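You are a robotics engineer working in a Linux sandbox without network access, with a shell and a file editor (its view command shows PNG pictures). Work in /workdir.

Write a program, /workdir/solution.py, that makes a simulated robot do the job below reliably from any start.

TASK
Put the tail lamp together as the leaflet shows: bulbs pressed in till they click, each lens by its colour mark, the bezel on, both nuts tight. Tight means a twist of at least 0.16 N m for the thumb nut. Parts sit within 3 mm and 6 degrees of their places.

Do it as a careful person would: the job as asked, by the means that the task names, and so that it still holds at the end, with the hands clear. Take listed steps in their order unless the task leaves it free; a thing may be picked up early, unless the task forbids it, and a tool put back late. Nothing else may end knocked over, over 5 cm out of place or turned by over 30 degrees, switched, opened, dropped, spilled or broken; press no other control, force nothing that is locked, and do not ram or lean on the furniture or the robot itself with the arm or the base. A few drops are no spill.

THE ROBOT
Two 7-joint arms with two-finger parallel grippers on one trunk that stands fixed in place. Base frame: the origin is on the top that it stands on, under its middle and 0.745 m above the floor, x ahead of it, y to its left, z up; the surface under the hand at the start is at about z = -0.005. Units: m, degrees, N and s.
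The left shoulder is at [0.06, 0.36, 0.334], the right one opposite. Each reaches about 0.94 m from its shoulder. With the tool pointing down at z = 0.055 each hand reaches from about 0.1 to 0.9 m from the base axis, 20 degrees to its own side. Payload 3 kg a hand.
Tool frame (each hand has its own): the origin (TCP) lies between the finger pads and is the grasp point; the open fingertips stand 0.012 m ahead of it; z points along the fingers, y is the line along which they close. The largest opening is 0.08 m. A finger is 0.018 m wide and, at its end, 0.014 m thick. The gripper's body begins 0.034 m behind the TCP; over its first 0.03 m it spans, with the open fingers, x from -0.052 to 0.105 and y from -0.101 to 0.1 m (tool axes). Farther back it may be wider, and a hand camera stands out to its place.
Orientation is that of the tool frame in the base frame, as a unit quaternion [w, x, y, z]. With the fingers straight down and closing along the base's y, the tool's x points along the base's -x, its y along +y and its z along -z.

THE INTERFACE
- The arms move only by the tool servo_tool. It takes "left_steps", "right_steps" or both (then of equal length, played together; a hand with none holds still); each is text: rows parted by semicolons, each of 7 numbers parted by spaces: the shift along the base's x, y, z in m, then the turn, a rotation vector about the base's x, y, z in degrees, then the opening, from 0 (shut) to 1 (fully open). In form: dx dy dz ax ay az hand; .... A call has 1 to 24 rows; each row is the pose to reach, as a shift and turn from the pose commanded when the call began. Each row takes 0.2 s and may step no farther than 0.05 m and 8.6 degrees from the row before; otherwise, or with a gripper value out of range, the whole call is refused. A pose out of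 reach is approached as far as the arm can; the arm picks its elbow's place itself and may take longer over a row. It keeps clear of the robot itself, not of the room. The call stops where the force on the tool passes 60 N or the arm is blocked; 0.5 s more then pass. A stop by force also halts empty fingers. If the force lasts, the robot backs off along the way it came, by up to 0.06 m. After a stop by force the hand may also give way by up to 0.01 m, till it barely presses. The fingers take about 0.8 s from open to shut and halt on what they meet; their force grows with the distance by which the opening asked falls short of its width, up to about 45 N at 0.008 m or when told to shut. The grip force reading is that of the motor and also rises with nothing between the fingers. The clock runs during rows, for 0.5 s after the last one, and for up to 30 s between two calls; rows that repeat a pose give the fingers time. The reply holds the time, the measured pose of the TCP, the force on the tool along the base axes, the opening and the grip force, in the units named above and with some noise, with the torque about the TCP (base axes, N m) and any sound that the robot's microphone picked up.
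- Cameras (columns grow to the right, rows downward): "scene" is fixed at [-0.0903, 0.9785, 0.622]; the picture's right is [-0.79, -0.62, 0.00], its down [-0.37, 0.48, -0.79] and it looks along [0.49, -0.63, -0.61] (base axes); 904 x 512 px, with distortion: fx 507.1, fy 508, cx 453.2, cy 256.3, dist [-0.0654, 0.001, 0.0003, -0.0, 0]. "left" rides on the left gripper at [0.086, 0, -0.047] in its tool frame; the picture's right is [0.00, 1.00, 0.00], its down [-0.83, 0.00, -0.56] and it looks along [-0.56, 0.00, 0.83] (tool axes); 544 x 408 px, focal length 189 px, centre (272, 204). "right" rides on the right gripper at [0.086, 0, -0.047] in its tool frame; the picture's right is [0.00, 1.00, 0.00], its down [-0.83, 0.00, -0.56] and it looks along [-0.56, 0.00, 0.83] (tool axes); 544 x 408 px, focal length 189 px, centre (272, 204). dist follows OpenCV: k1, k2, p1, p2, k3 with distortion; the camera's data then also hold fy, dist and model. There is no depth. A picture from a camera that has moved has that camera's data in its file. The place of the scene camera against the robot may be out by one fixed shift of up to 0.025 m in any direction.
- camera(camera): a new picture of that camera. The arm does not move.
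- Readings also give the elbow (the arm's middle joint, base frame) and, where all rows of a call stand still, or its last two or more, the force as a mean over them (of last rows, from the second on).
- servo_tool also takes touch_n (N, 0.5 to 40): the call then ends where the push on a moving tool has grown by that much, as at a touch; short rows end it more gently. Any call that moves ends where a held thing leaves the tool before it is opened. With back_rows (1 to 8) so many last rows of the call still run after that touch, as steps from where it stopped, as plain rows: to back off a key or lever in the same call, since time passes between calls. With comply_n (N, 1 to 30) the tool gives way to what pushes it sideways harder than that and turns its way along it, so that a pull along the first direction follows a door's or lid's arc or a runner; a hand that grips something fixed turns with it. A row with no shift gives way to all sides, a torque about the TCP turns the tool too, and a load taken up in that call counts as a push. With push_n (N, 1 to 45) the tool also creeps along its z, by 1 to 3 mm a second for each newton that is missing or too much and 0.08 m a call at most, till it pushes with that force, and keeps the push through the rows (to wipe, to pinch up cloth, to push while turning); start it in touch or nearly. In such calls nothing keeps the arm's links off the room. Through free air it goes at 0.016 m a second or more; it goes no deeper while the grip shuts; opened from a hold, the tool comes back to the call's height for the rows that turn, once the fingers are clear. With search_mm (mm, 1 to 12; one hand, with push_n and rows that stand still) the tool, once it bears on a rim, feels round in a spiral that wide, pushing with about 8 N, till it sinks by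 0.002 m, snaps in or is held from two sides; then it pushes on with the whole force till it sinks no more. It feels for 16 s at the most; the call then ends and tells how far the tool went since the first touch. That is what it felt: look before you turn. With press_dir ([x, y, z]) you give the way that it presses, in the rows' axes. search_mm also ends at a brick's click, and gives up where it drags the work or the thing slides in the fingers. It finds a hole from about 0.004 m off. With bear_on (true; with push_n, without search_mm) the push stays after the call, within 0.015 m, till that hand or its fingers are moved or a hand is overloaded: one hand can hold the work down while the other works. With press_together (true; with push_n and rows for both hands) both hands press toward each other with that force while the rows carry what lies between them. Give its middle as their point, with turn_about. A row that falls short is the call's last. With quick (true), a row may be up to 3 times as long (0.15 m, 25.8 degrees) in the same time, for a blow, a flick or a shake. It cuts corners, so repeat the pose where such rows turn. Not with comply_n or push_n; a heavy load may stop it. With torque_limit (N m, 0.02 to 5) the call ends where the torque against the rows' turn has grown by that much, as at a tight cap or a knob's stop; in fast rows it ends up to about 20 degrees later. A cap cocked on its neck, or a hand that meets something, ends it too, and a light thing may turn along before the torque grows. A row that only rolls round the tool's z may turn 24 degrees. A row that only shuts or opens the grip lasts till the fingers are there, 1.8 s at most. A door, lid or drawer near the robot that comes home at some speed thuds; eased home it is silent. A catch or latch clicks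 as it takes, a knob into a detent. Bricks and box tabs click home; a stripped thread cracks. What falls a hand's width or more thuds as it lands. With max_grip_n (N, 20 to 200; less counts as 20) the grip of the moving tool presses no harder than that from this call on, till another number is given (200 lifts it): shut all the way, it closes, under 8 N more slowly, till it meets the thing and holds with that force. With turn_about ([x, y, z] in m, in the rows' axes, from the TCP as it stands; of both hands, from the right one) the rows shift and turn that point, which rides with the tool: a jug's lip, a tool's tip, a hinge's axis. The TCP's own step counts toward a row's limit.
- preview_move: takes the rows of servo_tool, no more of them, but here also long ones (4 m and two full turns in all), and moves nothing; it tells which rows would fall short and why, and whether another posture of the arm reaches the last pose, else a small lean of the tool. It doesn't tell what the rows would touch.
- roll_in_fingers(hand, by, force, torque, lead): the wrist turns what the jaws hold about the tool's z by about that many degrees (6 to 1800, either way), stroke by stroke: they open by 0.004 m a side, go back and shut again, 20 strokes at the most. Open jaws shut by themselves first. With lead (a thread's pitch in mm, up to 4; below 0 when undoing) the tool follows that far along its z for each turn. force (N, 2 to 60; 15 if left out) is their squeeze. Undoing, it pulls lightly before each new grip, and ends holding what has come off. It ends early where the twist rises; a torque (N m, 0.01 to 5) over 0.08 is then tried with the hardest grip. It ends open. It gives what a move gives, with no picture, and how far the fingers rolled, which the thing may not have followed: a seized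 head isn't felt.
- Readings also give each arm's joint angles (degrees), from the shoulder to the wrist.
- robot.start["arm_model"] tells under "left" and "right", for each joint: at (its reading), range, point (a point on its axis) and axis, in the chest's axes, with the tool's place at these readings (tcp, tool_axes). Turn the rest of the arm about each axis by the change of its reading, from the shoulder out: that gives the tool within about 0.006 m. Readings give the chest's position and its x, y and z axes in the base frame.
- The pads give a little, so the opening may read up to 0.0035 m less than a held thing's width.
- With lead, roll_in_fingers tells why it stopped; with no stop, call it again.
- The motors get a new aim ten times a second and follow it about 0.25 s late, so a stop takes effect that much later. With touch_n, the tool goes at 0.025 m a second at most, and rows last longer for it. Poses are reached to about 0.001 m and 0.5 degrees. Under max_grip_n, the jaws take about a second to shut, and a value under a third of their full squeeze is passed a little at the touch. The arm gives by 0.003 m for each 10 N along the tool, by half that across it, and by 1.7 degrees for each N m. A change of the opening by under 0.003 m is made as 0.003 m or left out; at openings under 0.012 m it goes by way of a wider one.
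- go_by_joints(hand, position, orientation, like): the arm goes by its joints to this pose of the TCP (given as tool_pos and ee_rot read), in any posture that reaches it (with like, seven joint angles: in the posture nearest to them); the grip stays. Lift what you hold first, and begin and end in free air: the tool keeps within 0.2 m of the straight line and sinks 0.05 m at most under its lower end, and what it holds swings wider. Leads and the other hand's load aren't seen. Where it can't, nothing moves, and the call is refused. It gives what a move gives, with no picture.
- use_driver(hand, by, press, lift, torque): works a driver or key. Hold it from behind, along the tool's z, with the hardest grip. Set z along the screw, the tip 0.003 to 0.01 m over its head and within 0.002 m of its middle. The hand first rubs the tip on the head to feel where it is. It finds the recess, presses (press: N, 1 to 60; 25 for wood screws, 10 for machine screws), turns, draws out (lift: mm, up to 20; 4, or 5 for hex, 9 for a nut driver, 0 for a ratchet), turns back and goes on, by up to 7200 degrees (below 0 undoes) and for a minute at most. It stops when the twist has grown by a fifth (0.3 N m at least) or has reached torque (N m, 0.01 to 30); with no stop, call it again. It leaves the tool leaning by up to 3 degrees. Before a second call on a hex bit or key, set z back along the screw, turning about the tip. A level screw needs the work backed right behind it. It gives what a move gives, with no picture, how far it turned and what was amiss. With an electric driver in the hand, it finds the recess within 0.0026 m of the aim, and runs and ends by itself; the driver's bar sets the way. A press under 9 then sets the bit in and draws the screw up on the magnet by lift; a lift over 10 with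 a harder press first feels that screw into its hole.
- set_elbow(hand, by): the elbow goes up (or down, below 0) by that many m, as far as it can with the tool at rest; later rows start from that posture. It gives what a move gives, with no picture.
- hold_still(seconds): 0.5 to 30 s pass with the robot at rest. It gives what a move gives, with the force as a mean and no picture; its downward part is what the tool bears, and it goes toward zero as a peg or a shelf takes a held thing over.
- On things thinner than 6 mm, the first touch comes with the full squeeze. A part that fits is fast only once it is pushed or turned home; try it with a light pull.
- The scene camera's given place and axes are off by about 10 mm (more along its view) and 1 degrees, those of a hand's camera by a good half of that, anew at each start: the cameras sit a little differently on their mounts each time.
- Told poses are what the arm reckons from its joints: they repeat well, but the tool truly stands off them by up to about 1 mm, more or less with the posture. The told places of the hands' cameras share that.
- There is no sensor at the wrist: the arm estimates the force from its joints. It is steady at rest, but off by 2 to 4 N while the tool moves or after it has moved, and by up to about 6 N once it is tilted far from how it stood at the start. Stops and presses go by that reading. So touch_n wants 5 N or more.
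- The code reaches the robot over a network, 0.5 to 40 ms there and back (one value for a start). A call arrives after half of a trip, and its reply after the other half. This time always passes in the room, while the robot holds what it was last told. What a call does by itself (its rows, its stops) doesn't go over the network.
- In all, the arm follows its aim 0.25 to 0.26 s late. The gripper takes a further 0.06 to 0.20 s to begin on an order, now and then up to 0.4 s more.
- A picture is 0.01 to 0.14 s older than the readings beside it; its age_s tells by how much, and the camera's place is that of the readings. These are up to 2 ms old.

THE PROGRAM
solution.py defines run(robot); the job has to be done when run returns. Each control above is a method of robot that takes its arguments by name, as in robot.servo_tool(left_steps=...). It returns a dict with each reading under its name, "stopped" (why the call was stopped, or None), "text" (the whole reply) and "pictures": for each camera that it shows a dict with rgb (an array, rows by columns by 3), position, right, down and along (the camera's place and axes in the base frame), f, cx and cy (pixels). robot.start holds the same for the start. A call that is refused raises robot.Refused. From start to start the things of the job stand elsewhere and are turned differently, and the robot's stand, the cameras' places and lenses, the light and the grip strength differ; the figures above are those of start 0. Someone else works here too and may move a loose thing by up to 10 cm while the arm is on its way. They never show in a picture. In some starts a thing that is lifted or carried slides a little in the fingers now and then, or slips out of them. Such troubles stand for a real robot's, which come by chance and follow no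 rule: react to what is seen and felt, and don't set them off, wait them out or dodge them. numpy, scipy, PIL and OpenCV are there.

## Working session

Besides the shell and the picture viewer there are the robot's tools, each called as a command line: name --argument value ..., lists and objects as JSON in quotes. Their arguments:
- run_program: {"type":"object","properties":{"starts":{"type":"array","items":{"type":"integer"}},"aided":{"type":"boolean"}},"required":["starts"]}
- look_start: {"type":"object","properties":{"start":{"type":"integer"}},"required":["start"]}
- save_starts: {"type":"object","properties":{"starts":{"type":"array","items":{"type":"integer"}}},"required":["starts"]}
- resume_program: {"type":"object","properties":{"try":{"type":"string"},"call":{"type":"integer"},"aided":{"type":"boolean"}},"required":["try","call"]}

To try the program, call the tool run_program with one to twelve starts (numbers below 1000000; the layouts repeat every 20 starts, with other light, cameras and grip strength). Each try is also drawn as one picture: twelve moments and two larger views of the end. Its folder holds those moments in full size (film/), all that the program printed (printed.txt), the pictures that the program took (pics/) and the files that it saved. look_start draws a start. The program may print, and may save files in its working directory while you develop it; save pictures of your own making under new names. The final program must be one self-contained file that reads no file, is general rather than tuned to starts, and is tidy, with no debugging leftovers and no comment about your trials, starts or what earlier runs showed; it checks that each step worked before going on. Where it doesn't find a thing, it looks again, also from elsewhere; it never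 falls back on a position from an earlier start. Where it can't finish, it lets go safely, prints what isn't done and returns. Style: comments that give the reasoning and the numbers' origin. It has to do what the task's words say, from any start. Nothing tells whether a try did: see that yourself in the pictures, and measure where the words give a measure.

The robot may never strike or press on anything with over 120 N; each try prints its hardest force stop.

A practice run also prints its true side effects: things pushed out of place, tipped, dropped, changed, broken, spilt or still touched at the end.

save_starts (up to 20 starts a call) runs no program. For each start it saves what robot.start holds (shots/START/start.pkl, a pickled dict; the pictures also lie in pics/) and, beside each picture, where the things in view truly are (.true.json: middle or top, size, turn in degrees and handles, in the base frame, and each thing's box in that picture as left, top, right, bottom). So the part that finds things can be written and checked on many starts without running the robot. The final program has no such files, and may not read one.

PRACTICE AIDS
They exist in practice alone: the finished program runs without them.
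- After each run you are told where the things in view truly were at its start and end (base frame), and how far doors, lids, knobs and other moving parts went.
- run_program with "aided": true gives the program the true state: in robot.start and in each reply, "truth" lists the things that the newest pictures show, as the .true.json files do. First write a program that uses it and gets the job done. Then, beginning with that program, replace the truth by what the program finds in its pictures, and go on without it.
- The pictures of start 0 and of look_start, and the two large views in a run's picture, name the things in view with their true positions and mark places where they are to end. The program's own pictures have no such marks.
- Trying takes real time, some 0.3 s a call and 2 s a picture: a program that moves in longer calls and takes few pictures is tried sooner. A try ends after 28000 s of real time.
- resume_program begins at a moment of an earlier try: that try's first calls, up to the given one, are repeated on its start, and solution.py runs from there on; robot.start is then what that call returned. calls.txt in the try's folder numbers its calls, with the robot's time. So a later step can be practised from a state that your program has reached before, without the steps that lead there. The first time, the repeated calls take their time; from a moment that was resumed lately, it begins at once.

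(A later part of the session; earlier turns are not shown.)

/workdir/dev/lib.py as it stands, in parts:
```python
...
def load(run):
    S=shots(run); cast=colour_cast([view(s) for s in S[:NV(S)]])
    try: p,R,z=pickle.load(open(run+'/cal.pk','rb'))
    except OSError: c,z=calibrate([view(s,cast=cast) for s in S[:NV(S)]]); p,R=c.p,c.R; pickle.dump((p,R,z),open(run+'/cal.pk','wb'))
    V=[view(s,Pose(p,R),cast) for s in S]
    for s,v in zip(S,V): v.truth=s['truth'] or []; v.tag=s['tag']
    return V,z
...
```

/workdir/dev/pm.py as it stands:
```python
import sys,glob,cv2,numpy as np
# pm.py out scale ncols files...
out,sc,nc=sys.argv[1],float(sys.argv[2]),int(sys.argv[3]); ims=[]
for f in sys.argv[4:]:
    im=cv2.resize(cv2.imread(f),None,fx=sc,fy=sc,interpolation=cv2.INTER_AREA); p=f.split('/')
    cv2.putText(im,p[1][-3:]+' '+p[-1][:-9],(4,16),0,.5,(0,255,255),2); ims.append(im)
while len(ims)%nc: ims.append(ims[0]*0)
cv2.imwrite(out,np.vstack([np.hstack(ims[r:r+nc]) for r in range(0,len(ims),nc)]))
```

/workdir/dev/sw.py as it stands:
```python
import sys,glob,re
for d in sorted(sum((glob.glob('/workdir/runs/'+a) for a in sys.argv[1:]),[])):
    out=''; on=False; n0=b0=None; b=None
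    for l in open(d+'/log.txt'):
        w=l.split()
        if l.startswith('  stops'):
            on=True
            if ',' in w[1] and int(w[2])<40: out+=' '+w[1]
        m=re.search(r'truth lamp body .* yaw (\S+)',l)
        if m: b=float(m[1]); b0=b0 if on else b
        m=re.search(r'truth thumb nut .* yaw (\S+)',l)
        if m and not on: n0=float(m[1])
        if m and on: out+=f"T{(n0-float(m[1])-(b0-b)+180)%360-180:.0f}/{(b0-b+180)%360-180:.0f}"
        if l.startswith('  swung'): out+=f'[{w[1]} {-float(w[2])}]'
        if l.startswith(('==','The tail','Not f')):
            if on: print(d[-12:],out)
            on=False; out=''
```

View /workdir/dev/m.png

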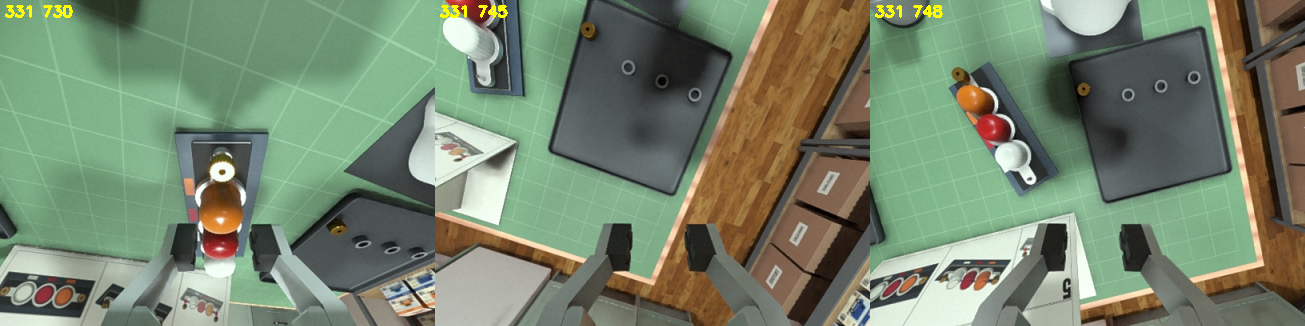

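run_program --starts '[325,328,334,332]' --aided true

```text
start 325: the program ran to its end; ended at 1190 s after 763 calls; force stops 0; side effects: none; picture: runs/076_start325/film.png
truly, at the start (base frame, m): lamp body middle [0.328, 0.159, 0.014], turned -135.0 degrees; orange lens middle [0.461, 0.455, 0.023], turned -96.0 degrees; red lens middle [0.477, 0.624, 0.023], turned -96.0 degrees; white lens middle [0.479, 0.538, 0.023], turned -96.0 degrees; chrome bezel middle [0.343, -0.086, 0.01], turned -2.0 degrees; pearl bulb middle [0.399, 0.661, 0.01], turned 160.0 degrees; pearl bulb middle [0.366, 0.555, 0.01], turned -10.0 degrees; pearl bulb middle [0.371, 0.514, 0.02], turned -96.0 degrees; thumb nut middle [0.365, 0.451, 0.008], turned -96.0 degrees; thumb nut middle [0.321, -0.16, 0.008], turned -92.0 degrees; tail lamp leaflet middle [0.637, 0.154, 0.128], turned -94.0 degrees; black parts tray middle [0.429, 0.543, 0.002], turned -96.0 degrees; black parts tray middle [0.342, -0.116, 0.002], turned -92.0 degrees
truly, at the end (base frame, m): lamp body middle [0.328, 0.159, 0.014], turned -135.0 degrees; orange lens middle [0.367, 0.198, 0.035], turned 177.0 degrees; red lens middle [0.328, 0.158, 0.035], turned 179.0 degrees; white lens middle [0.289, 0.119, 0.035], turned 149.0 degrees; chrome bezel middle [0.328, 0.158, 0.018], turned 45.0 degrees; thumb nut middle [0.252, 0.082, 0.031], turned 176.0 degrees; thumb nut middle [0.404, 0.236, 0.031], turned -134.0 degrees; black parts tray middle [0.429, 0.543, 0.002], turned -96.0 degrees; red t-shirt middle [0.31, -0.363, 0.024], its own corners (two of the hem, then the upper outer ends) [[0.331, -0.376, 0.001], [0.303, -0.359, 0.052], [0.211, -0.352, 0.0], [0.406,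 -0.369, 0.0]], the middle of its top edge [0.227, -0.268, 0.003], 23% lying open; shallow basket middle [0.313, -0.35, 0.02], turned -6.0 degrees
calls 763 shots 94 cpu 65

start 328: the program ran to its end; ended at 1229 s after 803 calls; force stops 0; side effects: none; picture: runs/076_start328/film.png
truly, at the start (base frame, m): lamp body middle [0.29, 0.356, 0.01], turned 153.0 degrees; orange lens middle [0.355, 0.546, 0.018], turned -87.0 degrees; red lens middle [0.345, 0.715, 0.018], turned -87.0 degrees; white lens middle [0.36, 0.631, 0.018], turned -87.0 degrees; chrome bezel middle [0.339, -0.023, 0.006], turned 6.0 degrees; pearl bulb middle [0.212, 0.704, 0.006], turned 136.0 degrees; pearl bulb middle [0.3, 0.658, 0.006], turned 6.0 degrees; pearl bulb middle [0.233, 0.593, 0.006], turned 109.0 degrees; thumb nut middle [0.261, 0.527, 0.004], turned -87.0 degrees; tail lamp leaflet middle [0.579, 0.293, 0.123], turned -87.0 degrees; black parts tray middle [0.343, -0.053, -0.002], turned -84.0 degrees; black parts tray middle [0.31, 0.628, -0.002], turned -87.0 degrees
truly, at the end (base frame, m): lamp body middle [0.329, 0.347, 0.01], turned 121.0 degrees; orange lens middle [0.358, 0.299, 0.03], turned 82.0 degrees; red lens middle [0.329, 0.347, 0.03], turned -7.0 degrees; white lens middle [0.3, 0.395, 0.03], turned 32.0 degrees; chrome bezel middle [0.329, 0.347, 0.014], turned -59.0 degrees; thumb nut middle [0.273, 0.439, 0.027], turned -109.0 degrees; thumb nut middle [0.385, 0.254, 0.027], turned -66.0 degrees; black parts tray middle [0.31, 0.628, -0.002], turned -87.0 degrees; red t-shirt middle [0.33, -0.285, 0.019], its own corners (two of the hem, then the upper outer ends) [[0.353, -0.295, -0.004], [0.323, -0.282, 0.047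], [0.23, -0.29, -0.004], [0.426, -0.277, -0.004]], the middle of its top edge [0.234, -0.204, -0.002], 23% lying open
calls 803 shots 72 cpu 27

start 334: the program ran to its end; ended at 1218 s after 779 calls; force stops 0; side effects: none; picture: runs/076_start334/film.png
truly, at the start (base frame, m): lamp body middle [0.362, 0.235, 0.014], turned -78.0 degrees; orange lens middle [0.43, 0.452, 0.023], turned -94.0 degrees; red lens middle [0.441, 0.621, 0.023], turned -94.0 degrees; white lens middle [0.446, 0.536, 0.023], turned -94.0 degrees; chrome bezel middle [0.382, -0.107, 0.01], turned 1.0 degrees; pearl bulb middle [0.312, 0.625, 0.01], turned -135.0 degrees; pearl bulb middle [0.377, 0.554, 0.01], turned -18.0 degrees; pearl bulb middle [0.339, 0.507, 0.02], turned -94.0 degrees; thumb nut middle [0.271, 0.438, 0.008], turned 153.0 degrees; thumb nut middle [0.363, -0.183, 0.008], turned -89.0 degrees; black parts tray middle [0.396, 0.539, 0.002], turned -94.0 degrees; red t-shirt middle [0.308, -0.37, 0.024], its own corners (two of the hem, then the upper outer ends) [[0.329, -0.383, 0.001], [0.301, -0.367, 0.052], [0.208, -0.363, 0.0], [0.404, -0.373, 0.0]], the middle of its top edge [0.222, -0.279, 0.003], 23% lying open; shallow basket middle [0.311, -0.357, 0.02], turned -4.0 degrees
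truly, at the end (base frame, m): lamp body middle [0.362, 0.236, 0.014], turned -78.0 degrees; orange lens middle [0.351, 0.29, 0.035], turned 48.0 degrees; red lens middle [0.362, 0.235, 0.035], turned -123.0 degrees; white lens middle [0.374, 0.181, 0.035], turned -152.0 degrees; chrome bezel middle [0.362, 0.235, 0.018], turned 102.0 degrees; thumb nut middle [0.384, 0.13, 0.031], turned -76.0 degrees; thumb nut middle [0.34, 0.341, 0.031], turned 107.0 degrees; black parts tray middle [0.396, 0.539, 0.002], turned -94.0 degrees; red t-shirt middle [0.308, -0.37, 0.024], its own corners (two of the hem, then the upper outer ends) [[0.329, -0.383, 0.001], [0.301, -0.367, 0.052], [0.208, -0.363, 0.0], [0.404, -0.373, 0.0]], the middle of its top edge [0.222, -0.279, 0.003], 23% lying open; shallow basket middle [0.311, -0.357, 0.02], turned -4.0 degrees
calls 779 shots 82 cpu 43

start 332: the program ran to its end; ended at 1419 s after 898 calls; force stops 0; side effects: none; picture: runs/076_start332/film.png
truly, at the start (base frame, m): lamp body middle [0.29, 0.156, 0.018], turned -138.0 degrees; orange lens middle [0.31, 0.464, 0.026], turned -88.0 degrees; red lens middle [0.304, 0.634, 0.026], turned -88.0 degrees; white lens middle [0.317, 0.549, 0.026], turned -88.0 degrees; chrome bezel middle [0.337, -0.109, 0.014], turned 2.0 degrees; pearl bulb middle [0.142, 0.602, 0.014], turned -132.0 degrees; pearl bulb middle [0.181, 0.559, 0.014], turned 77.0 degrees; pearl bulb middle [0.229, 0.532, 0.014], turned 127.0 degrees; thumb nut middle [0.223, 0.349, 0.008], turned 131.0 degrees; thumb nut middle [0.319, -0.184, 0.012], turned -88.0 degrees; tail lamp leaflet middle [0.568, 0.21, 0.131], turned -84.0 degrees; black parts tray middle [0.267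, 0.547, 0.006], turned -88.0 degrees; black parts tray middle [0.338, -0.139, 0.006], turned -88.0 degrees
truly, at the end (base frame, m): lamp body middle [0.289, 0.156, 0.018], turned -138.0 degrees; orange lens middle [0.331, 0.194, 0.038], turned 73.0 degrees; red lens middle [0.289, 0.156, 0.038], turned 3.0 degrees; white lens middle [0.248, 0.119, 0.038], turned 163.0 degrees; chrome bezel middle [0.289, 0.156, 0.022], turned -138.0 degrees; thumb nut middle [0.209, 0.083, 0.035], turned 95.0 degrees; thumb nut middle [0.369, 0.229, 0.035], turned 177.0 degrees; black parts tray middle [0.266, 0.547, 0.006], turned -88.0 degrees; red t-shirt middle [0.344, -0.378, 0.028], its own corners (two of the hem, then the upper outer ends) [[0.367, -0.386, 0.004], [0.337, -0.375, 0.055], [0.244, -0.387, 0.004], [0.439, -0.365, 0.004]], the middle of its top edge [0.244, -0.301, 0.006], 23% lying open; shallow basket middle [0.344, -0.365, 0.024], turned 6.0 degrees
calls 898 shots 91 cpu 56
```

```bash
cd /workdir && python dev/sm.py '076*' | cut -c1-260; python dev/sw.py '076*' | sed 's/\[[^]]*\]//g' | cut -c1-300; python dev/pm.py dev/m.png 0.5 5 $(ls runs/075_start328/pics/*_left.png | sort -V | sed -n '9,33p')
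```

```text
--- 076_start325
bulb: g6.6 r0.35 h84 h85 s11.4 s2.2 click29.0 F80/1.1
bulb: g0.5M r0.36 !#90 the bulb had to be moved into the open.
bulb: F16/2.0 g6.3 r0.44 h72 h87 h86 s11.0 s1.8 click26.8 F83/1.0
bulb: g-3.6M r0.45 !#190 the bulb had to be moved into the open.
bulb: F2/2.4 g6.2 r0.37 h83 h88 h91 s0.8 click1.9 F81/1.0
orang: g6.5 r0.41 [#278 LEFT TOOL] !#278 the orange lens has slipped out of the fingers.
orang: F0/5.8 g6.5 r0.41 h67 h62 s-0.5 F86/0.5
red: g6.4 r0.49 h64 h68 s0.7 F80/1.1
white: g6.6 r0.46 h59[0.4, -0.0, -0.2, -0.1, 0.2] h65 s0.5 F79/0.8
bezel: g4.0 r0.53 h81 h83 h61 s26.8 s4.5 F79/0.4
thumb: g6.6 r0.58 h82 h93 s5.9.......................0,1,0,-2,5,4,21,26,42,23,12, F82/0.3
thumb: g6.4 r0.32 h79 h83 s5.8.......................3,0,11,10,13,20,28,21,22, F76/0.2
The tail lamp is assembled.
--- 076_start328
bulb: g6.6 r0.23 g5.2 r0.38 h86 h80 h81 s2.4 click34.4 F52/0.7
bulb: g4.0 r0.37 h84[0.1, 0.4, 3.5, 50.9, -25.3] h87[-0.1, 0.1, 4.0, -0.8, -6.6] h85[0.2, -0.0, 3.8, -1.0, -7.8] s2.8 click33.1 F61/0.5
bulb: g1.8 r0.28 h76[-4.3, 0.4, 4.0, 49.5, -27.2] h79[0.1, 0.2, 4.5, -0.5, -5.9] h78[-0.2, -0.0, 4.6, -1.0, -7.3] s2.8 click36.4 F56/1.0
orang: g6.4 r0.35 h67 h68 s1.0 F70/0.6
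red: g6.4 r0.46 h66 h67 s1.0 F61/0.1
white: g6.6 r0.40 h61 h70 s1.1 F56/0.9
bezel: g3.7 r0.47 h74 h78 h58[-0.0, -0.2, 2.0, -0.0, 0.1] s27.1 s4.7 F69/0.4
thumb: g6.6 r0.53 h79 h74 s6.1.......................-1,12,14,7,47,27,47, F68/0.5
thumb: g6.4 r0.26 h76 h78 s5.6!......................13,-18,31,36,25,20,68, F73/0.3
The tail lamp is assembled.
--- 076_start332
bulb: g2.0 r0.26 h83[-1.4, 1.1, 4.0, 52.8, -19.9] h85[0.2, 1.0, 3.5, -1.8, -5.2] h88 s11.4 s2.7 click34.1 F83/1.4
bulb: g5.2 r0.22 h79 h74[-0.1, 0.7, 4.5, -6.0, -0.6] h84 s11.3 s2.7 click35.5 F79/1.2
bulb: g-3.6M r0.24 !#211 the bulb had to be moved into the open.
bulb: F3/1.3 g6.6 r0.42 h86 h83 h87 s2.3 click43.0 F77/1.3
orang: fo0.01 !#305 the orange lens is not where it was.
orang: F0/7.3 g6.3 r0.18 h70 h70 s0.9 F80/1.1
red: g6.3 r0.37 h69 h73 s0.5 F81/0.7
white: g6.6 r0.32 h69 h74 s1.0 F79/0.8
bezel: g4.0 r0.55 h86 h82 h53[0.3, 0.9, 2.3, -0.3, 0.1] s26.8 s5.3 F72/0.4
thumb: g6.6 r0.60 h85 h88 s6.8.......................3,-2,0,2,2,3,2,5,9,6,20,27,50, F85/0.4
thumb: g6.6M r0.16 !#725 the thumb nut had to be moved into the open.
thumb: F0/3.7 g6.6 r0.35 h79 h84 s6.2.......................3,7,20,26,35,36, F86/0.1
The tail lamp is assembled.
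--- 076_start334
bulb: g6.6 r0.32 h88 h89 s2.1 click36.6 F68/1.0
bulb: g1.1 r0.37 h88[0.1, -0.4, 3.8, 54.1, 14.9] h81 h89 s2.3 click35.1 F66/1.1
bulb: g0.7M r0.37 !#161 the bulb had to be moved into the open.
bulb: F7/2.9 g6.4 r0.35 h91[-0.6, -0.1, 7.6, 55.0, 0.3] h85 h90 s2.8 click39.5 F78/1.0
orang: g6.6 r0.38 h67 h66 s0.4 F83/0.6
red: g6.4 r0.46 h62 h60 s0.3 F66/0.3
white: g6.6 r0.42 h56[0.1, -0.1, 0.4, -0.3, 0.2] h65 s0.2 F71/1.1
bezel: g4.0 r0.57 h80 h82 h61 s27.2 s4.4 F76/0.4
thumb: g6.6 r0.62 h85 h86 s5.6.......................-4,-2,-1,-4,2,27,34,40,19,20, F74/0.5
thumb: g-2.3 r0.23 fo0.2 !#568 the thumb nut is not where it was.
thumb: F0/3.8 g6.6 r0.29 h82 h89 s5.3..........!1,............3,-1,4,4,0,20,31,34,47, F79/0.2
The tail lamp is assembled.
076_start325  0, 1, 0, -2, 5, 4, 21,T7/0 26,T12/0 42,T16/0 23,T16/0 12,T16/0T16/0
076_start325  3, 0, 11,T-6/0 10,T-1/0 13,T3/0 20,T8/0 28,T12/0 21,T14/0 22,T14/0T14/0
076_start328  -1, 12,T-4/0 14,T2/0 7,T8/0 47,T13/0 27,T18/0 47,T23/0T23/0
076_start328  13,T-6/0 -18,T-1/0 31,T5/0 36,T9/0 25,T14/0 20,T19/0 68,T23/0T23/0
076_start332  3, -2, 0, 2, 2, 3, 2, 5, 9,T45/-1 6,T51/-1 20,T56/-1 27,T62/-1 50,T67/-1T67/-1
076_start332  3, 7, 20,T-2/1 26,T4/1 35,T9/1 36,T15/1T15/1
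076_start334  -4, -2, -1, -4, 2, 27,T6/0 34,T10/0 40,T14/0 19,T16/0 20,T16/0T16/0
076_start334  3, -1, 4, 4, 0, 20,T5/0 31,T10/0 34,T14/0 47,T18/0T18/0
```

View /workdir/dev/m.png

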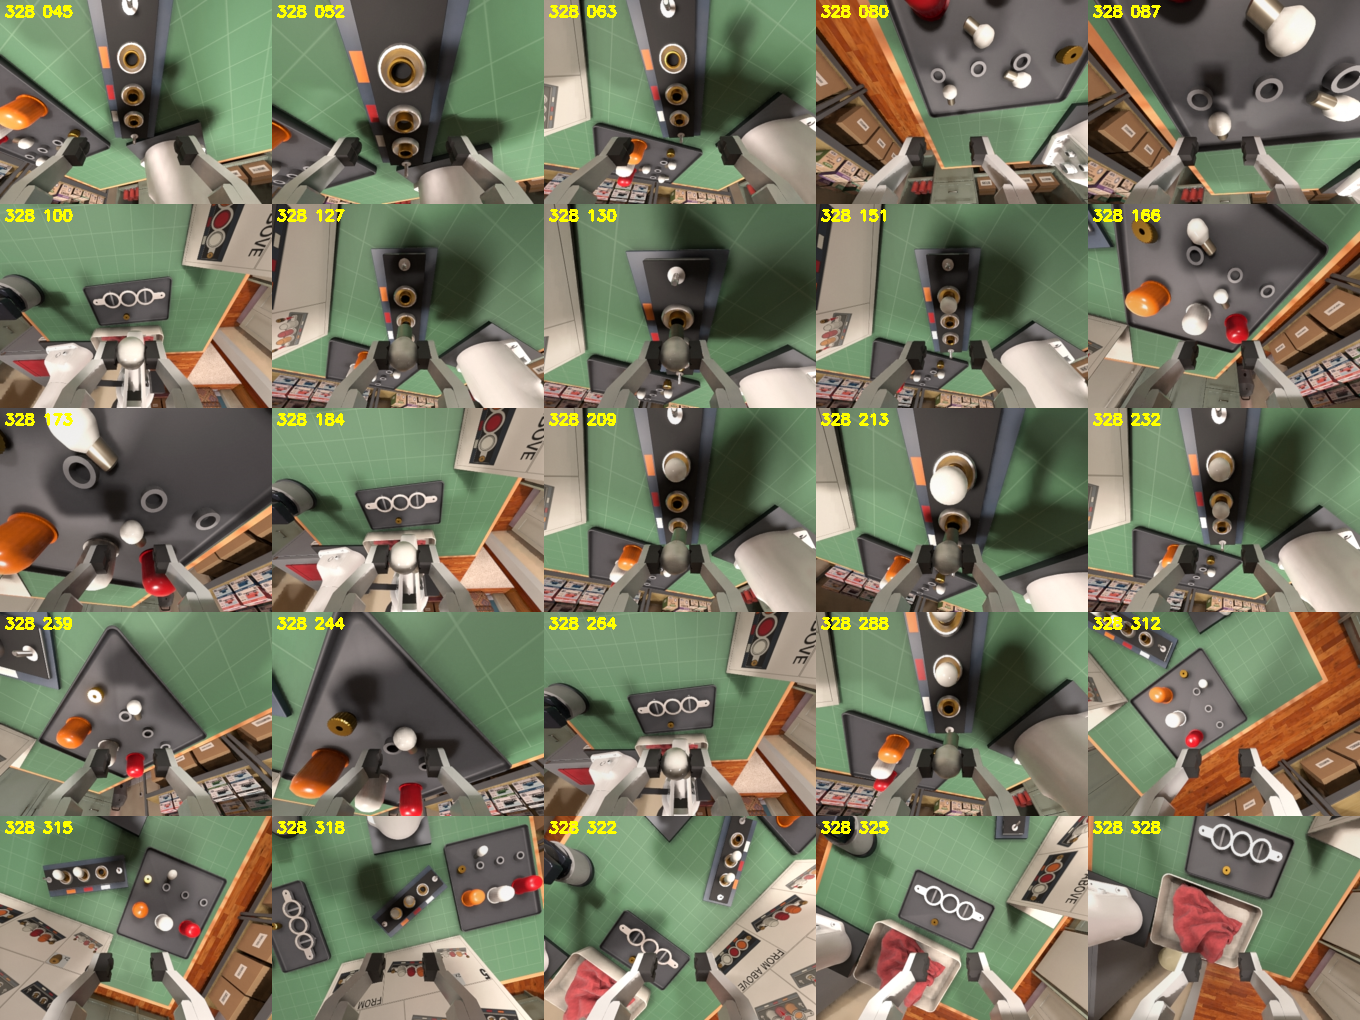

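```bash
cd /workdir && for r in 076_start325 076_start332; do grep -n -B12 -A4 "short 6 1[01]\." runs/$r/log.txt | grep -E "held|truth|short|body|touch" | cut -c1-190; echo; done
```

```text
47-  held 0.84 [1.6 0.  3.6] [-1.1 -0.5]
48-    truth pearl bulb [0.369, 0.199, 0.103] err [-0.2  0.   0.1] tilt 1 1.2 yaw 150.0 -114.2
49-  body 0.86 [ 0.1  0.  -0.   0.  -0.   0. ]
50-    truth lamp body [0.328, 0.159, 0.014] err [ 0.6 -0.4  0.2] tilt 0 0.0 yaw -135.0 -134.6
53-  held 0.85 [ 2.4 -0.1  3.4] [-0.1 -0.1]
54-    truth pearl bulb [0.368, 0.199, 0.051] err [0.3 0.3 0. ] tilt 1 1.0 yaw 150.0 -114.2
55-  body 0.77 [-0.1  0.3 -0.  -0.   0.  -0. ]
56-    truth lamp body [0.328, 0.159, 0.014] err [ 0.5 -0.1  0.2] tilt 0 0.0 yaw -135.0 -134.6
58-#49 t75.5 servo l left_s=8x[0 0 -0.024 0 0 0 0] touch_=6 -> [0.3662 0.1964 0.054] F[-1.0 0.2 -0.9] Tz0.21 g0.0236/27.4 q[28 9 0 164 1 7 -108] stopped in row 4 (left hand): the force on th
59:  short 6 11.4 off [-0.5  0.4]
60-#50 t77.1 servo l left_s=6x[0 0 -0.0154 0 0 0 0] touch_=12 -> [0.3662 0.1968 0.0448] F[-1.8 1.4 -1.0] Tz0.07 g0.0236/27.3 q[28 12 0 164 1 5 -108] stopped in row 6 (left hand): the force o
61-  short 12 2.2 off [-0.2  0.2]
171-  held 0.87 [0.2 0.1 4.8] [-0.3  1.7]
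172-    truth pearl bulb [0.328, 0.158, 0.101] err [0.7 0.6 0.8] tilt 2 1.6 yaw 146.0 -134.7
173-  body 0.88 [ 0.1  0.4 -0.1 -0.  -0.  -0. ]
174-    truth lamp body [0.328, 0.159, 0.014] err [ 0.5 -0.4  0. ] tilt 0 0.0 yaw -135.0 -134.6
177-  held 0.86 [ 0.1 -0.2  4.9] [-0.5  2. ]
178-    truth pearl bulb [0.328, 0.158, 0.051] err [ 0.6  0.4 -0. ] tilt 0 0.3 yaw 146.0 -134.4
179-  body 0.83 [-0.3  0.1 -0.  -0.   0.  -0. ]
180-    truth lamp body [0.328, 0.159, 0.014] err [ 0.3 -0.3  0. ] tilt 0 0.0 yaw -135.0 -134.7
182-#152 t234.0 servo l left_s=9x[0 0 -0.024 0 0 0 0] touch_=6 -> [0.3284 0.1582 0.0549] F[-0.7 0.3 -1.0] Tz0.04 g0.0236/26.3 q[46 8 -4 166 16 3 -110] stopped in row 5 (left hand): the force
183:  short 6 11.0 off [-0.3  0.8]
184-#153 t235.6 servo l left_s=5x[0 0 -0.015 0 0 0 0] touch_=12 -> [0.3283 0.1583 0.0457] F[-1.9 0.2 -1.2] Tz0.11 g0.0236/27.2 q[42 11 -1 166 18 2 -111] stopped in row 5 (left hand): the for
185-  short 12 1.8 off [-0.2  0.3]

80-  held 0.85 [0.2 1.  3.5] [-1.8 -5.2]
81-    truth pearl bulb [0.331, 0.193, 0.104] err [ 1.7  0.2 -0.4] tilt 5 5.4 yaw -134.0 -137.2
82-  body 0.86 [ 0.8 -1.  -0.  -0.   0.  -0. ]
83-    truth lamp body [0.29, 0.156, 0.018] err [ 1.1 -0.5 -1.1] tilt 0 0.0 yaw -138.0 -137.4
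86-  held 0.88 [0.1 0.9 3.2] [-1.4 -4.9]
87-    truth pearl bulb [0.331, 0.193, 0.054] err [0.8 0.3 0. ] tilt 1 0.4 yaw -134.0 -137.3
88-  body 0.8 [-0.2  0.  -0.  -0.   0.   0. ]
89-    truth lamp body [0.29, 0.156, 0.018] err [ 0.9 -0.5 -1.1] tilt 0 0.0 yaw -138.0 -137.4
91-#81 t125.3 servo l left_s=9x[0 0 -0.024 0 0 0 0] touch_=6 -> [0.332 0.1939 0.0565] F[-0.5 -0.4 -0.5] Tz-0.03 g0.024/26.0 q[32 6 -1 166 0 13 -106] stopped in row 5 (left hand): the force o
92:  short 6 11.4 off [-0.  -0.8]
93-#82 t126.9 servo l left_s=6x[0 0 -0.0154 0 0 0 0] touch_=12 -> [0.3321 0.1939 0.0478] F[0.3 0.1 -0.5] Tz-0.07 g0.024/26.4 q[32 8 0 166 0 11 -106] stopped in row 5 (left hand): the force o
94-  short 12 2.7 off [ 0.3 -0. ]
178-  held 0.74 [-0.1  0.7  4.5] [-6.  -0.6]
179-    truth pearl bulb [0.291, 0.154, 0.101] err [-0.7  1.6 -0.2] tilt 2 6.2 yaw 55.0 42.7
180-  body 0.82 [-1.3  2.3 -0.1  0.  -0.   0. ]
181-    truth lamp body [0.29, 0.156, 0.018] err [-0.3  1.5 -1.3] tilt 0 0.0 yaw -138.0 -137.4
184-  held 0.84 [-0.3  0.7  4.5] [ 0.4 -0.4]
185-    truth pearl bulb [0.29, 0.156, 0.054] err [ 0.3  1.7 -0.4] tilt 7 6.1 yaw 55.0 42.6
186-  body 0.8 [ 0.6  0.4 -0.   0.  -0.   0. ]
187-    truth lamp body [0.29, 0.156, 0.018] err [ 0.3  1.9 -1.3] tilt 0 0.0 yaw -138.0 -137.3
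189-#164 t238.0 servo l left_s=9x[0 0 -0.024 0 0 0 0] touch_=6 -> [0.2908 0.1573 0.0575] F[-0.1 -0.3 -1.6] Tz-0.01 g0.0235/26.3 q[12 24 38 144 139 -22 -50] stopped in row 5 (left hand): the 
190:  short 6 11.3 off [-0.2 -0.1]
191-#165 t239.8 servo l left_s=6x[0 0 -0.0153 0 0 0 0] touch_=12 -> [0.2906 0.1569 0.0489] F[0.2 -0.9 2.4] Tz0.03 g0.0235/26.7 q[15 25 36 144 137 -20 -48] stopped in row 6 (left hand): the f
192-  short 12 2.7 off [ 0.2 -0.2]
```

```bash
cd /workdir && python - <<'EOF'
import glob,json,re
fs=sorted(glob.glob('runs/075_start334/pics/*_left.json'),key=lambda f:int(re.findall(r'(\d+)_left',f)[0]))
out=[]
for f in fs:
    j=json.load(open(f)); n=int(re.findall(r'(\d+)_left',f)[0])
    if n>380 and j['position'][2]<0.22: out.append(f"{n}:{j['position'][2]:.2f}")
print(' '.join(out))
EOF
```

```text
383:0.13 390:0.16 396:0.16 403:0.08 412:0.16 415:0.12 423:0.09 434:0.16 440:0.16 446:0.08 489:0.15 494:0.08 501:0.16 505:0.11 626:0.08 631:0.08 636:0.08 641:0.08 647:0.08 652:0.16 666:0.16 673:0.09 703:0.16 711:0.09 740:0.16 747:0.08 776:0.16 782:0.09 822:0.14 829:0.06 862:0.14 868:0.06 902:0.14 908:0.06 950:0.14 956:0.07 996:0.16 1002:0.08 1011:0.16 1014:0.10 1127:0.08 1132:0.08 1137:0.08 1142:0.08 1147:0.08 1152:0.16
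```

```bash
cd /workdir && python dev/pm.py dev/m.png 0.65 4 runs/075_start334/pics/{440,446,489,494,666,673,703,711,740,747,776,782,829,868,908,956}_left.png
```

```text
(no output)
```

View /workdir/dev/m.png

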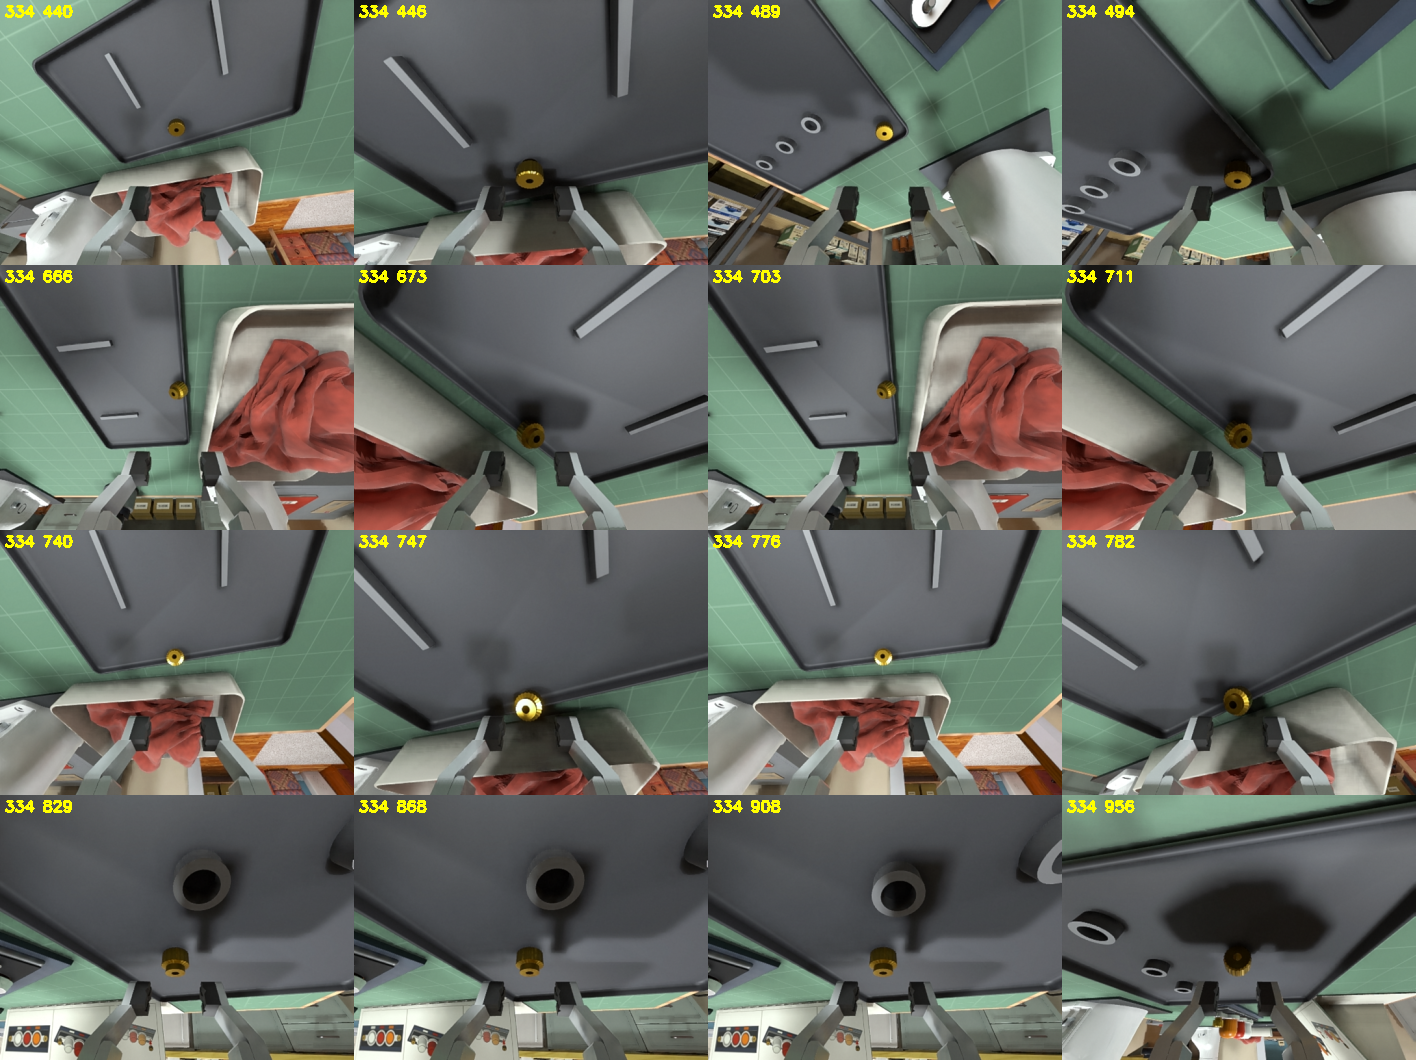

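```bash
cd /workdir && cat dev/restore.py; cat dev/t8.py | head -30; python - <<'EOF'
import glob,re
fs=sorted(int(re.findall(r'(\d+)_left',f)[0]) for f in glob.glob('runs/075_start334/pics/*_left.json'))[1:]
cs=[int(l.split()[0]) for l in open('runs/075_start334/calls.txt') if 'camera' in l]
print([(f,c) for f,c in zip(fs,cs) if 640<f<912])
EOF
```

```text
def restore(robot,count):
    robot.start=dict(robot.start,arm_model={'left': {'at': [-87.2, -20.24, -1.58, 144.54, -0.64, 55.69, -88.28], 'range': [[-164.0, 164.0], [-99.0, 99.0], [-164.0, 164.0], [6.0, 174.0], [-164.0, 164.0], [-33.0, 179.0], [-209.0, 119.0]], 'point': [[0.06, 0.36, 0.0], [0.06, 0.36, 0.0], [0.0547, 0.2508, 0.2965], [0.0562, 0.3282, 0.3251], [0.066, 0.6918, 0.1768], [0.066, 0.6918, 0.1768], [0.0686, 0.7798, 0.0698]], 'axis': [[0.0, 0.0, -1.0], [-0.9988, 0.0489, 0.0], [0.0169, 0.3455, -0.9383], [-0.9997, 0.0231, -0.0095], [-0.0244, -0.8257, 0.5636], [-0.9996, 0.0294, -0.0002], [-0.0002, -0.0002, 1.0]], 'slides': [False, False, False, False, False, False, False], 'tcp': [0.0686, 0.7798, -0.0302], 'tool_axes': [[-1.0, -0.0005, -0.0002], [-0.0005, 1.0, 0.0002], [0.0002, 0.0002, -1.0]]}, 'right': {'at': [34.31, 22.93, 5.29, 86.26, -2.16, 70.83, 39.9], 'range': [[-164.0, 164.0], [-99.0, 99.0], [-164.0, 164.0], [6.0, 174.0], [-164.0, 164.0], [-33.0, 179.0], [-209.0, 119.0]], 'point': [[0.06, -0.36, 0.0], [0.06, -0.36, 0.0], [0.1617, -0.2906, 0.2911], [0.2199, -0.2417, 0.2591], [0.521, 0.006, 0.2114], [0.521, 0.006, 0.2114], [0.5886, 0.0625, 0.1045]], 'axis': [[0.0, 0.0, 1.0], [-0.5637, 0.826, 0.0], [0.3218, 0.2196, 0.921], [-0.6314, 0.7746, 0.0359], [0.725, 0.6061, -0.3271], [-0.6413, 0.7673, 0.0003], [0.0008, 0.0011, -1.0]], 'slides': [False, False, False, False, False, False, False], 'tcp': [0.5887, 0.0626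, 0.0045], 'tool_axes': [[-1.0, 0.0001, -0.0008], [0.0001, 1.0, 0.0011], [0.0008, 0.0011, -1.0]]}})
    f=Fitter(robot); f.left.cast=np.array([1.030264139175415, 0.973022997379303, 0.9982465505599976]); f.left.correction=Pose([0.0012144222810572744, 0.003863584486686056, -0.014726862736629511],[[0.9999201291843548, -0.0022873460239220818, 0.01242993564384729], [0.002301129061732564, 0.9999967532466134, -0.0010946694813018791], [-0.012427391399026077, 0.001123184935303068, 0.9999221461686989]]); f.bench=Bench(0.0003930907373628228)
    f.bench.body=Pose([0.283, 0.148, 0.0003930907373628228],[[0.9271838545667874, -0.374606593415912, 0.0], [0.374606593415912, 0.9271838545667874, 0.0], [0.0, 0.0, 1.0]]); f.bench.lens_order=[LENSES[i] for i in [2, 1, 0]]; f.bench.mounted=f.to_do()[:count]
    return f
exec(open('dev/lib.py').read())
ims=[]
for run in ('052_start207','052_start209','052_start211'):
    V,z=load('runs/'+run)
    for v in V:
        for t in true(v,'nut'):
            if .08<v.tool.p[2]<.13 and .03<t['centre'][2]-z<.04 and flat_distance(v.tool.p,t['centre'])<.01:
                pose,s=fit(NUT,Pose(t['centre']),[v],play(.002,.0003,1,1)); print(run,v.tag,round(s,2),stands_out(NUT,pose,[v]),np.median(sample(v.rgb,v.project(pose(NUT.inside))),0))
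                ims.append(crop(v,t['centre'],.03,250,gamma=1))
montage(ims,5)
S0=shots('runs/052_start211'); cast=colour_cast([view(s) for s in S0[:7]]); p,R,z=pickle.load(open('runs/052_start211/cal.pk','rb'))
for s in shots('runs/055_start211'):
    if s['tag'] in('#88','#94'):
        v=view(s,Pose(p,R),cast); v.truth=s['truth']; t=[t for t in true(v,'nut') if t['tilt']>30][0]
        for way in (90,118,135,-45,-90):
            pose,sup=fit(NUT,Pose([*t['centre'][:2],z+.0112],turn(UP,way)@turn(Y,90)),[v],play(.004,.003,.3,20))
            print(s['tag'],way,round(heading(pose.axis)),round(sup,2),round(stands_out(NUT,pose,[v]),2),pose.p-t['centre'],pose.p[2]-z)
[(641, 588), (647, 593), (652, 598), (666, 612), (673, 619), (680, 625), (683, 628), (686, 631), (689, 634), (692, 637), (695, 640), (698, 643), (703, 648), (711, 655), (717, 661), (720, 664), (723, 667), (726, 670), (729, 673), (732, 676), (735, 679), (740, 684), (747, 690), (753, 696), (756, 699), (759, 702), (762, 705), (765, 708), (768, 711), (771, 714), (776, 719), (782, 725), (799, 741), (802, 744), (805, 747), (808, 750), (811, 753), (814, 756), (817, 759), (822, 764), (829, 770), (839, 780), (842, 783), (845, 786), (848, 789), (851, 792), (854, 795), (857, 798), (862, 803), (868, 809), (879, 819), (882, 822), (885, 825), (888, 828), (891, 831), (894, 834), (897, 837), (902, 842), (908, 848)]
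```

```bash
cd /workdir && cat dev/lib.py; cat dev/mk.py
```

```text
import glob,pickle,sys,time,json
for _f in sorted(glob.glob('/workdir/src/[a-z]_*.py')): exec(compile(open(_f).read(),_f,'exec'))
np.set_printoptions(suppress=True,precision=3,linewidth=200)
def shots(run):
    out=[]; f=open(run+'/shots.pk','rb')
    while True:
        try: s=pickle.load(f)
        except Exception: return out
        s['rgb']=cv2.imdecode(s['rgb'],1); out.append(s)
def view(s,corr=Pose(),cast=1): return View(s,Pose(*s['pose']),s['gap'],corr,cast)
def montage(ims,nc,name='dev/m.png'):
    ims=[np.uint8(np.clip(i,0,255)) for i in ims]
    while len(ims)%nc: ims.append(ims[0]*0)
    cv2.imwrite(name,np.vstack([np.hstack(ims[r:r+nc]) for r in range(0,len(ims),nc)])[...,::-1])
def load(run):
    S=shots(run); cast=colour_cast([view(s) for s in S[:NV(S)]])
    try: p,R,z=pickle.load(open(run+'/cal.pk','rb'))
    except OSError: c,z=calibrate([view(s,cast=cast) for s in S[:NV(S)]]); p,R=c.p,c.R; pickle.dump((p,R,z),open(run+'/cal.pk','wb'))
    V=[view(s,Pose(p,R),cast) for s in S]
    for s,v in zip(S,V): v.truth=s['truth'] or []; v.tag=s['tag']
    return V,z
def true(v,name): return [t for t in v.truth if name in t['name']]
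def crop(v,p,half,size=300,marks=(),gamma=.8):
    c=v.project(np.array(p)); sc=size/(2*half*v.focal/v.camera.local(p)[2]); M=np.array([[sc,0,size/2-sc*c[0]],[0,sc,size/2-sc*c[1]]])
    im=np.uint8(255*(np.clip(cv2.warpAffine(v.rgb,M,(size,size),flags=cv2.INTER_CUBIC),0,255)/255)**gamma)
    for uv,col in marks:
        for u in uv: cv2.circle(im,np.int32(np.round((u-c)*sc+size/2)),1,col,-1)
    return im
def NV(S): return 7 if S[6]['pose'][0][2]>.2 else 6
def tours(V):
    n=7 if V[6].tool.p[2]>.2 else 6; high=[i for i,v in enumerate(V) if v.tool.p[2]>.2]
    return [V[i:i+n] for i in high if abs(heading(V[i].tool.p-COLUMN)-62)<8 and i+n-1 in high]
# mk.py RUN SHOT : writes dev/restore.py, which rebuilds a Fitter as it was at that shot
exec(open('dev/lib.py').read())
run,k='runs/'+sys.argv[1],int(sys.argv[2]); V,z=load(run); S=shots(run); cast=colour_cast([view(s) for s in S[:NV(S)]]); p,R,_=pickle.load(open(run+'/cal.pk','rb'))
b=true(V[k],'lamp body')[0]; body=Pose([*b['centre'][:2],z],turn(UP,b['yaw']))
order=sorted(range(3),key=lambda i:body.local(true(V[k],LENSES[i].name)[0]['centre'])[0])
bb=Bench(z); bb.update(V[:NV(S)])
if bb.body.R[:,0]@body.R[:,0]<0: body=body*Pose(R=turn(UP,180)); order=order[::-1]
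model=pickle.load(open(glob.glob('shots/*/start.pkl')[0],'rb'))['arm_model']
open('dev/restore.py','w').write(f'''
def restore(robot,count):
    robot.start=dict(robot.start,arm_model={json.loads(json.dumps(model,default=lambda a:a.tolist()))!r})
    f=Fitter(robot); f.left.cast=np.array({cast.tolist()}); f.left.correction=Pose({p.tolist()},{R.tolist()}); f.bench=Bench({z})
    f.bench.body=Pose({body.p.tolist()},{body.R.tolist()}); f.bench.lens_order=[LENSES[i] for i in {order}]; f.bench.mounted=f.to_do()[:count]
    return f
''')
```

```bash
cd /workdir && sed -n '770,779p' runs/075_start334/calls.txt; cat > solution.py <<'EOF'
def run(robot):
    s=robot.start
    print({k:v for k,v in s.items() if k.startswith('left_') or k=='stopped'})
    r=robot.camera(camera='left')
    print([(t['name'],t['centre'],t['tilt']) for t in r['truth'] if 'nut' in t['name']])
EOF
```

```text
770 1173.1 s camera
771 1173.9 s servo_tool
772 1176.0 s servo_tool
773 1177.6 s servo_tool
774 1178.7 s servo_tool
775 1180.2 s hold_still
776 1181.2 s servo_tool
777 1182.3 s servo_tool
778 1184.3 s go_by_joints
779 1185.3 s hold_still
```

resume_program --try "075_start334" --call 773 --aided true

```text
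start 334: the program ran to its end; ended at 1178 s after 1 calls; force stops 0; side effects: lamp nut1 is still touched; picture: runs/077_start334/film.png
truly, at the start (base frame, m): lamp body middle [0.362, 0.235, 0.014], turned -78.0 degrees; orange lens middle [0.43, 0.452, 0.023], turned -94.0 degrees; red lens middle [0.441, 0.621, 0.023], turned -94.0 degrees; white lens middle [0.446, 0.536, 0.023], turned -94.0 degrees; chrome bezel middle [0.382, -0.107, 0.01], turned 1.0 degrees; pearl bulb middle [0.312, 0.625, 0.01], turned -135.0 degrees; pearl bulb middle [0.377, 0.554, 0.01], turned -18.0 degrees; pearl bulb middle [0.339, 0.507, 0.02], turned -94.0 degrees; thumb nut middle [0.271, 0.438, 0.008], turned 153.0 degrees; thumb nut middle [0.363, -0.183, 0.008], turned -89.0 degrees; black parts tray middle [0.396, 0.539, 0.002], turned -94.0 degrees; red t-shirt middle [0.308, -0.37, 0.024], its own corners (two of the hem, then the upper outer ends) [[0.329, -0.383, 0.001], [0.301, -0.367, 0.052], [0.208, -0.363, 0.0], [0.404, -0.373, 0.0]], the middle of its top edge [0.222, -0.279, 0.003], 23% lying open; shallow basket middle [0.311, -0.357, 0.02], turned -4.0 degrees
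truly, at the end (base frame, m): lamp body middle [0.362, 0.235, 0.014], turned -78.0 degrees; orange lens middle [0.35, 0.29, 0.035], turned 47.0 degrees; red lens middle [0.362, 0.235, 0.035], turned -122.0 degrees; white lens middle [0.373, 0.18, 0.035], turned -152.0 degrees; chrome bezel middle [0.362, 0.235, 0.018], turned 102.0 degrees; thumb nut middle [0.339, 0.341, 0.031], turned 98.0 degrees; thumb nut middle [0.401, 0.473, 0.008], turned 144.0 degrees; black parts tray middle [0.396, 0.539, 0.002], turned -94.0 degrees; tail lamp leaflet middle [0.623, 0.174, 0.128], turned -94.0 degrees; red t-shirt middle [0.308, -0.37, 0.024], its own corners (two of the hem, then the upper outer ends) [[0.329, -0.383, 0.001], [0.301, -0.367, 0.052], [0.208, -0.363, 0.0], [0.404, -0.373, 0.0]], the middle of its top edge [0.222, -0.279, 0.003], 23% lying open; shallow basket middle [0.311, -0.357, 0.02], turned -4.0 degrees
{'stopped': None, 'left_tool_pos': [0.4027, 0.4725, 0.015], 'left_ee_rot': [0.111, 0.172, 0.979, -0.019], 'left_wrist_force': [0.2, 1.0, -0.5], 'left_mean force': [0.24, 0.93, -0.44], 'left_torque': [-0.12, 0.0, -0.17], 'left_finger_gap': 0.0223, 'left_finger_force': 26.2, 'left_joint angles': [5.2, 22.4, -12.7, 149.5, 106.6, 10.8, -131.9], 'left_elbow': [0.2551, 0.36, 0.5959]}
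[('thumb nut', [0.339, 0.341, 0.031], 0), ('thumb nut', [0.401, 0.473, 0.008], 180)]
```

resume_program --try "075_start334" --call 774 --aided true

```text
start 334: the program ran to its end; ended at 1179 s after 1 calls; force stops 0; side effects: lamp nut1 is still touched; picture: runs/078_start334/film.png
truly, at the start (base frame, m): lamp body middle [0.362, 0.235, 0.014], turned -78.0 degrees; orange lens middle [0.43, 0.452, 0.023], turned -94.0 degrees; red lens middle [0.441, 0.621, 0.023], turned -94.0 degrees; white lens middle [0.446, 0.536, 0.023], turned -94.0 degrees; chrome bezel middle [0.382, -0.107, 0.01], turned 1.0 degrees; pearl bulb middle [0.312, 0.625, 0.01], turned -135.0 degrees; pearl bulb middle [0.377, 0.554, 0.01], turned -18.0 degrees; pearl bulb middle [0.339, 0.507, 0.02], turned -94.0 degrees; thumb nut middle [0.271, 0.438, 0.008], turned 153.0 degrees; thumb nut middle [0.363, -0.183, 0.008], turned -89.0 degrees; black parts tray middle [0.396, 0.539, 0.002], turned -94.0 degrees; red t-shirt middle [0.308, -0.37, 0.024], its own corners (two of the hem, then the upper outer ends) [[0.329, -0.383, 0.001], [0.301, -0.367, 0.052], [0.208, -0.363, 0.0], [0.404, -0.373, 0.0]], the middle of its top edge [0.222, -0.279, 0.003], 23% lying open; shallow basket middle [0.311, -0.357, 0.02], turned -4.0 degrees
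truly, at the end (base frame, m): lamp body middle [0.362, 0.235, 0.014], turned -78.0 degrees; orange lens middle [0.35, 0.29, 0.035], turned 47.0 degrees; red lens middle [0.362, 0.235, 0.035], turned -122.0 degrees; white lens middle [0.373, 0.18, 0.035], turned -152.0 degrees; chrome bezel middle [0.362, 0.235, 0.018], turned 102.0 degrees; thumb nut middle [0.339, 0.341, 0.031], turned 98.0 degrees; thumb nut middle [0.401, 0.473, 0.108], turned 144.0 degrees; black parts tray middle [0.396, 0.539, 0.002], turned -94.0 degrees; tail lamp leaflet middle [0.623, 0.174, 0.128], turned -94.0 degrees; red t-shirt middle [0.308, -0.37, 0.024], its own corners (two of the hem, then the upper outer ends) [[0.329, -0.383, 0.001], [0.301, -0.367, 0.052], [0.208, -0.363, 0.0], [0.404, -0.373, 0.0]], the middle of its top edge [0.222, -0.279, 0.003], 23% lying open; shallow basket middle [0.311, -0.357, 0.02], turned -4.0 degrees
{'stopped': None, 'left_tool_pos': [0.4022, 0.4729, 0.1151], 'left_ee_rot': [0.111, 0.172, 0.979, -0.019], 'left_wrist_force': [1.3, 1.2, -0.1], 'left_torque': [-0.09, 0.29, -0.19], 'left_finger_gap': 0.0223, 'left_finger_force': 26.4, 'left_joint angles': [4.8, -3.6, -17.5, 166.3, 43.6, 8.4, -75.4], 'left_elbow': [0.121, 0.38, 0.6539]}
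[('thumb nut', [0.339, 0.341, 0.031], 0), ('thumb nut', [0.401, 0.473, 0.108], 180)]
```

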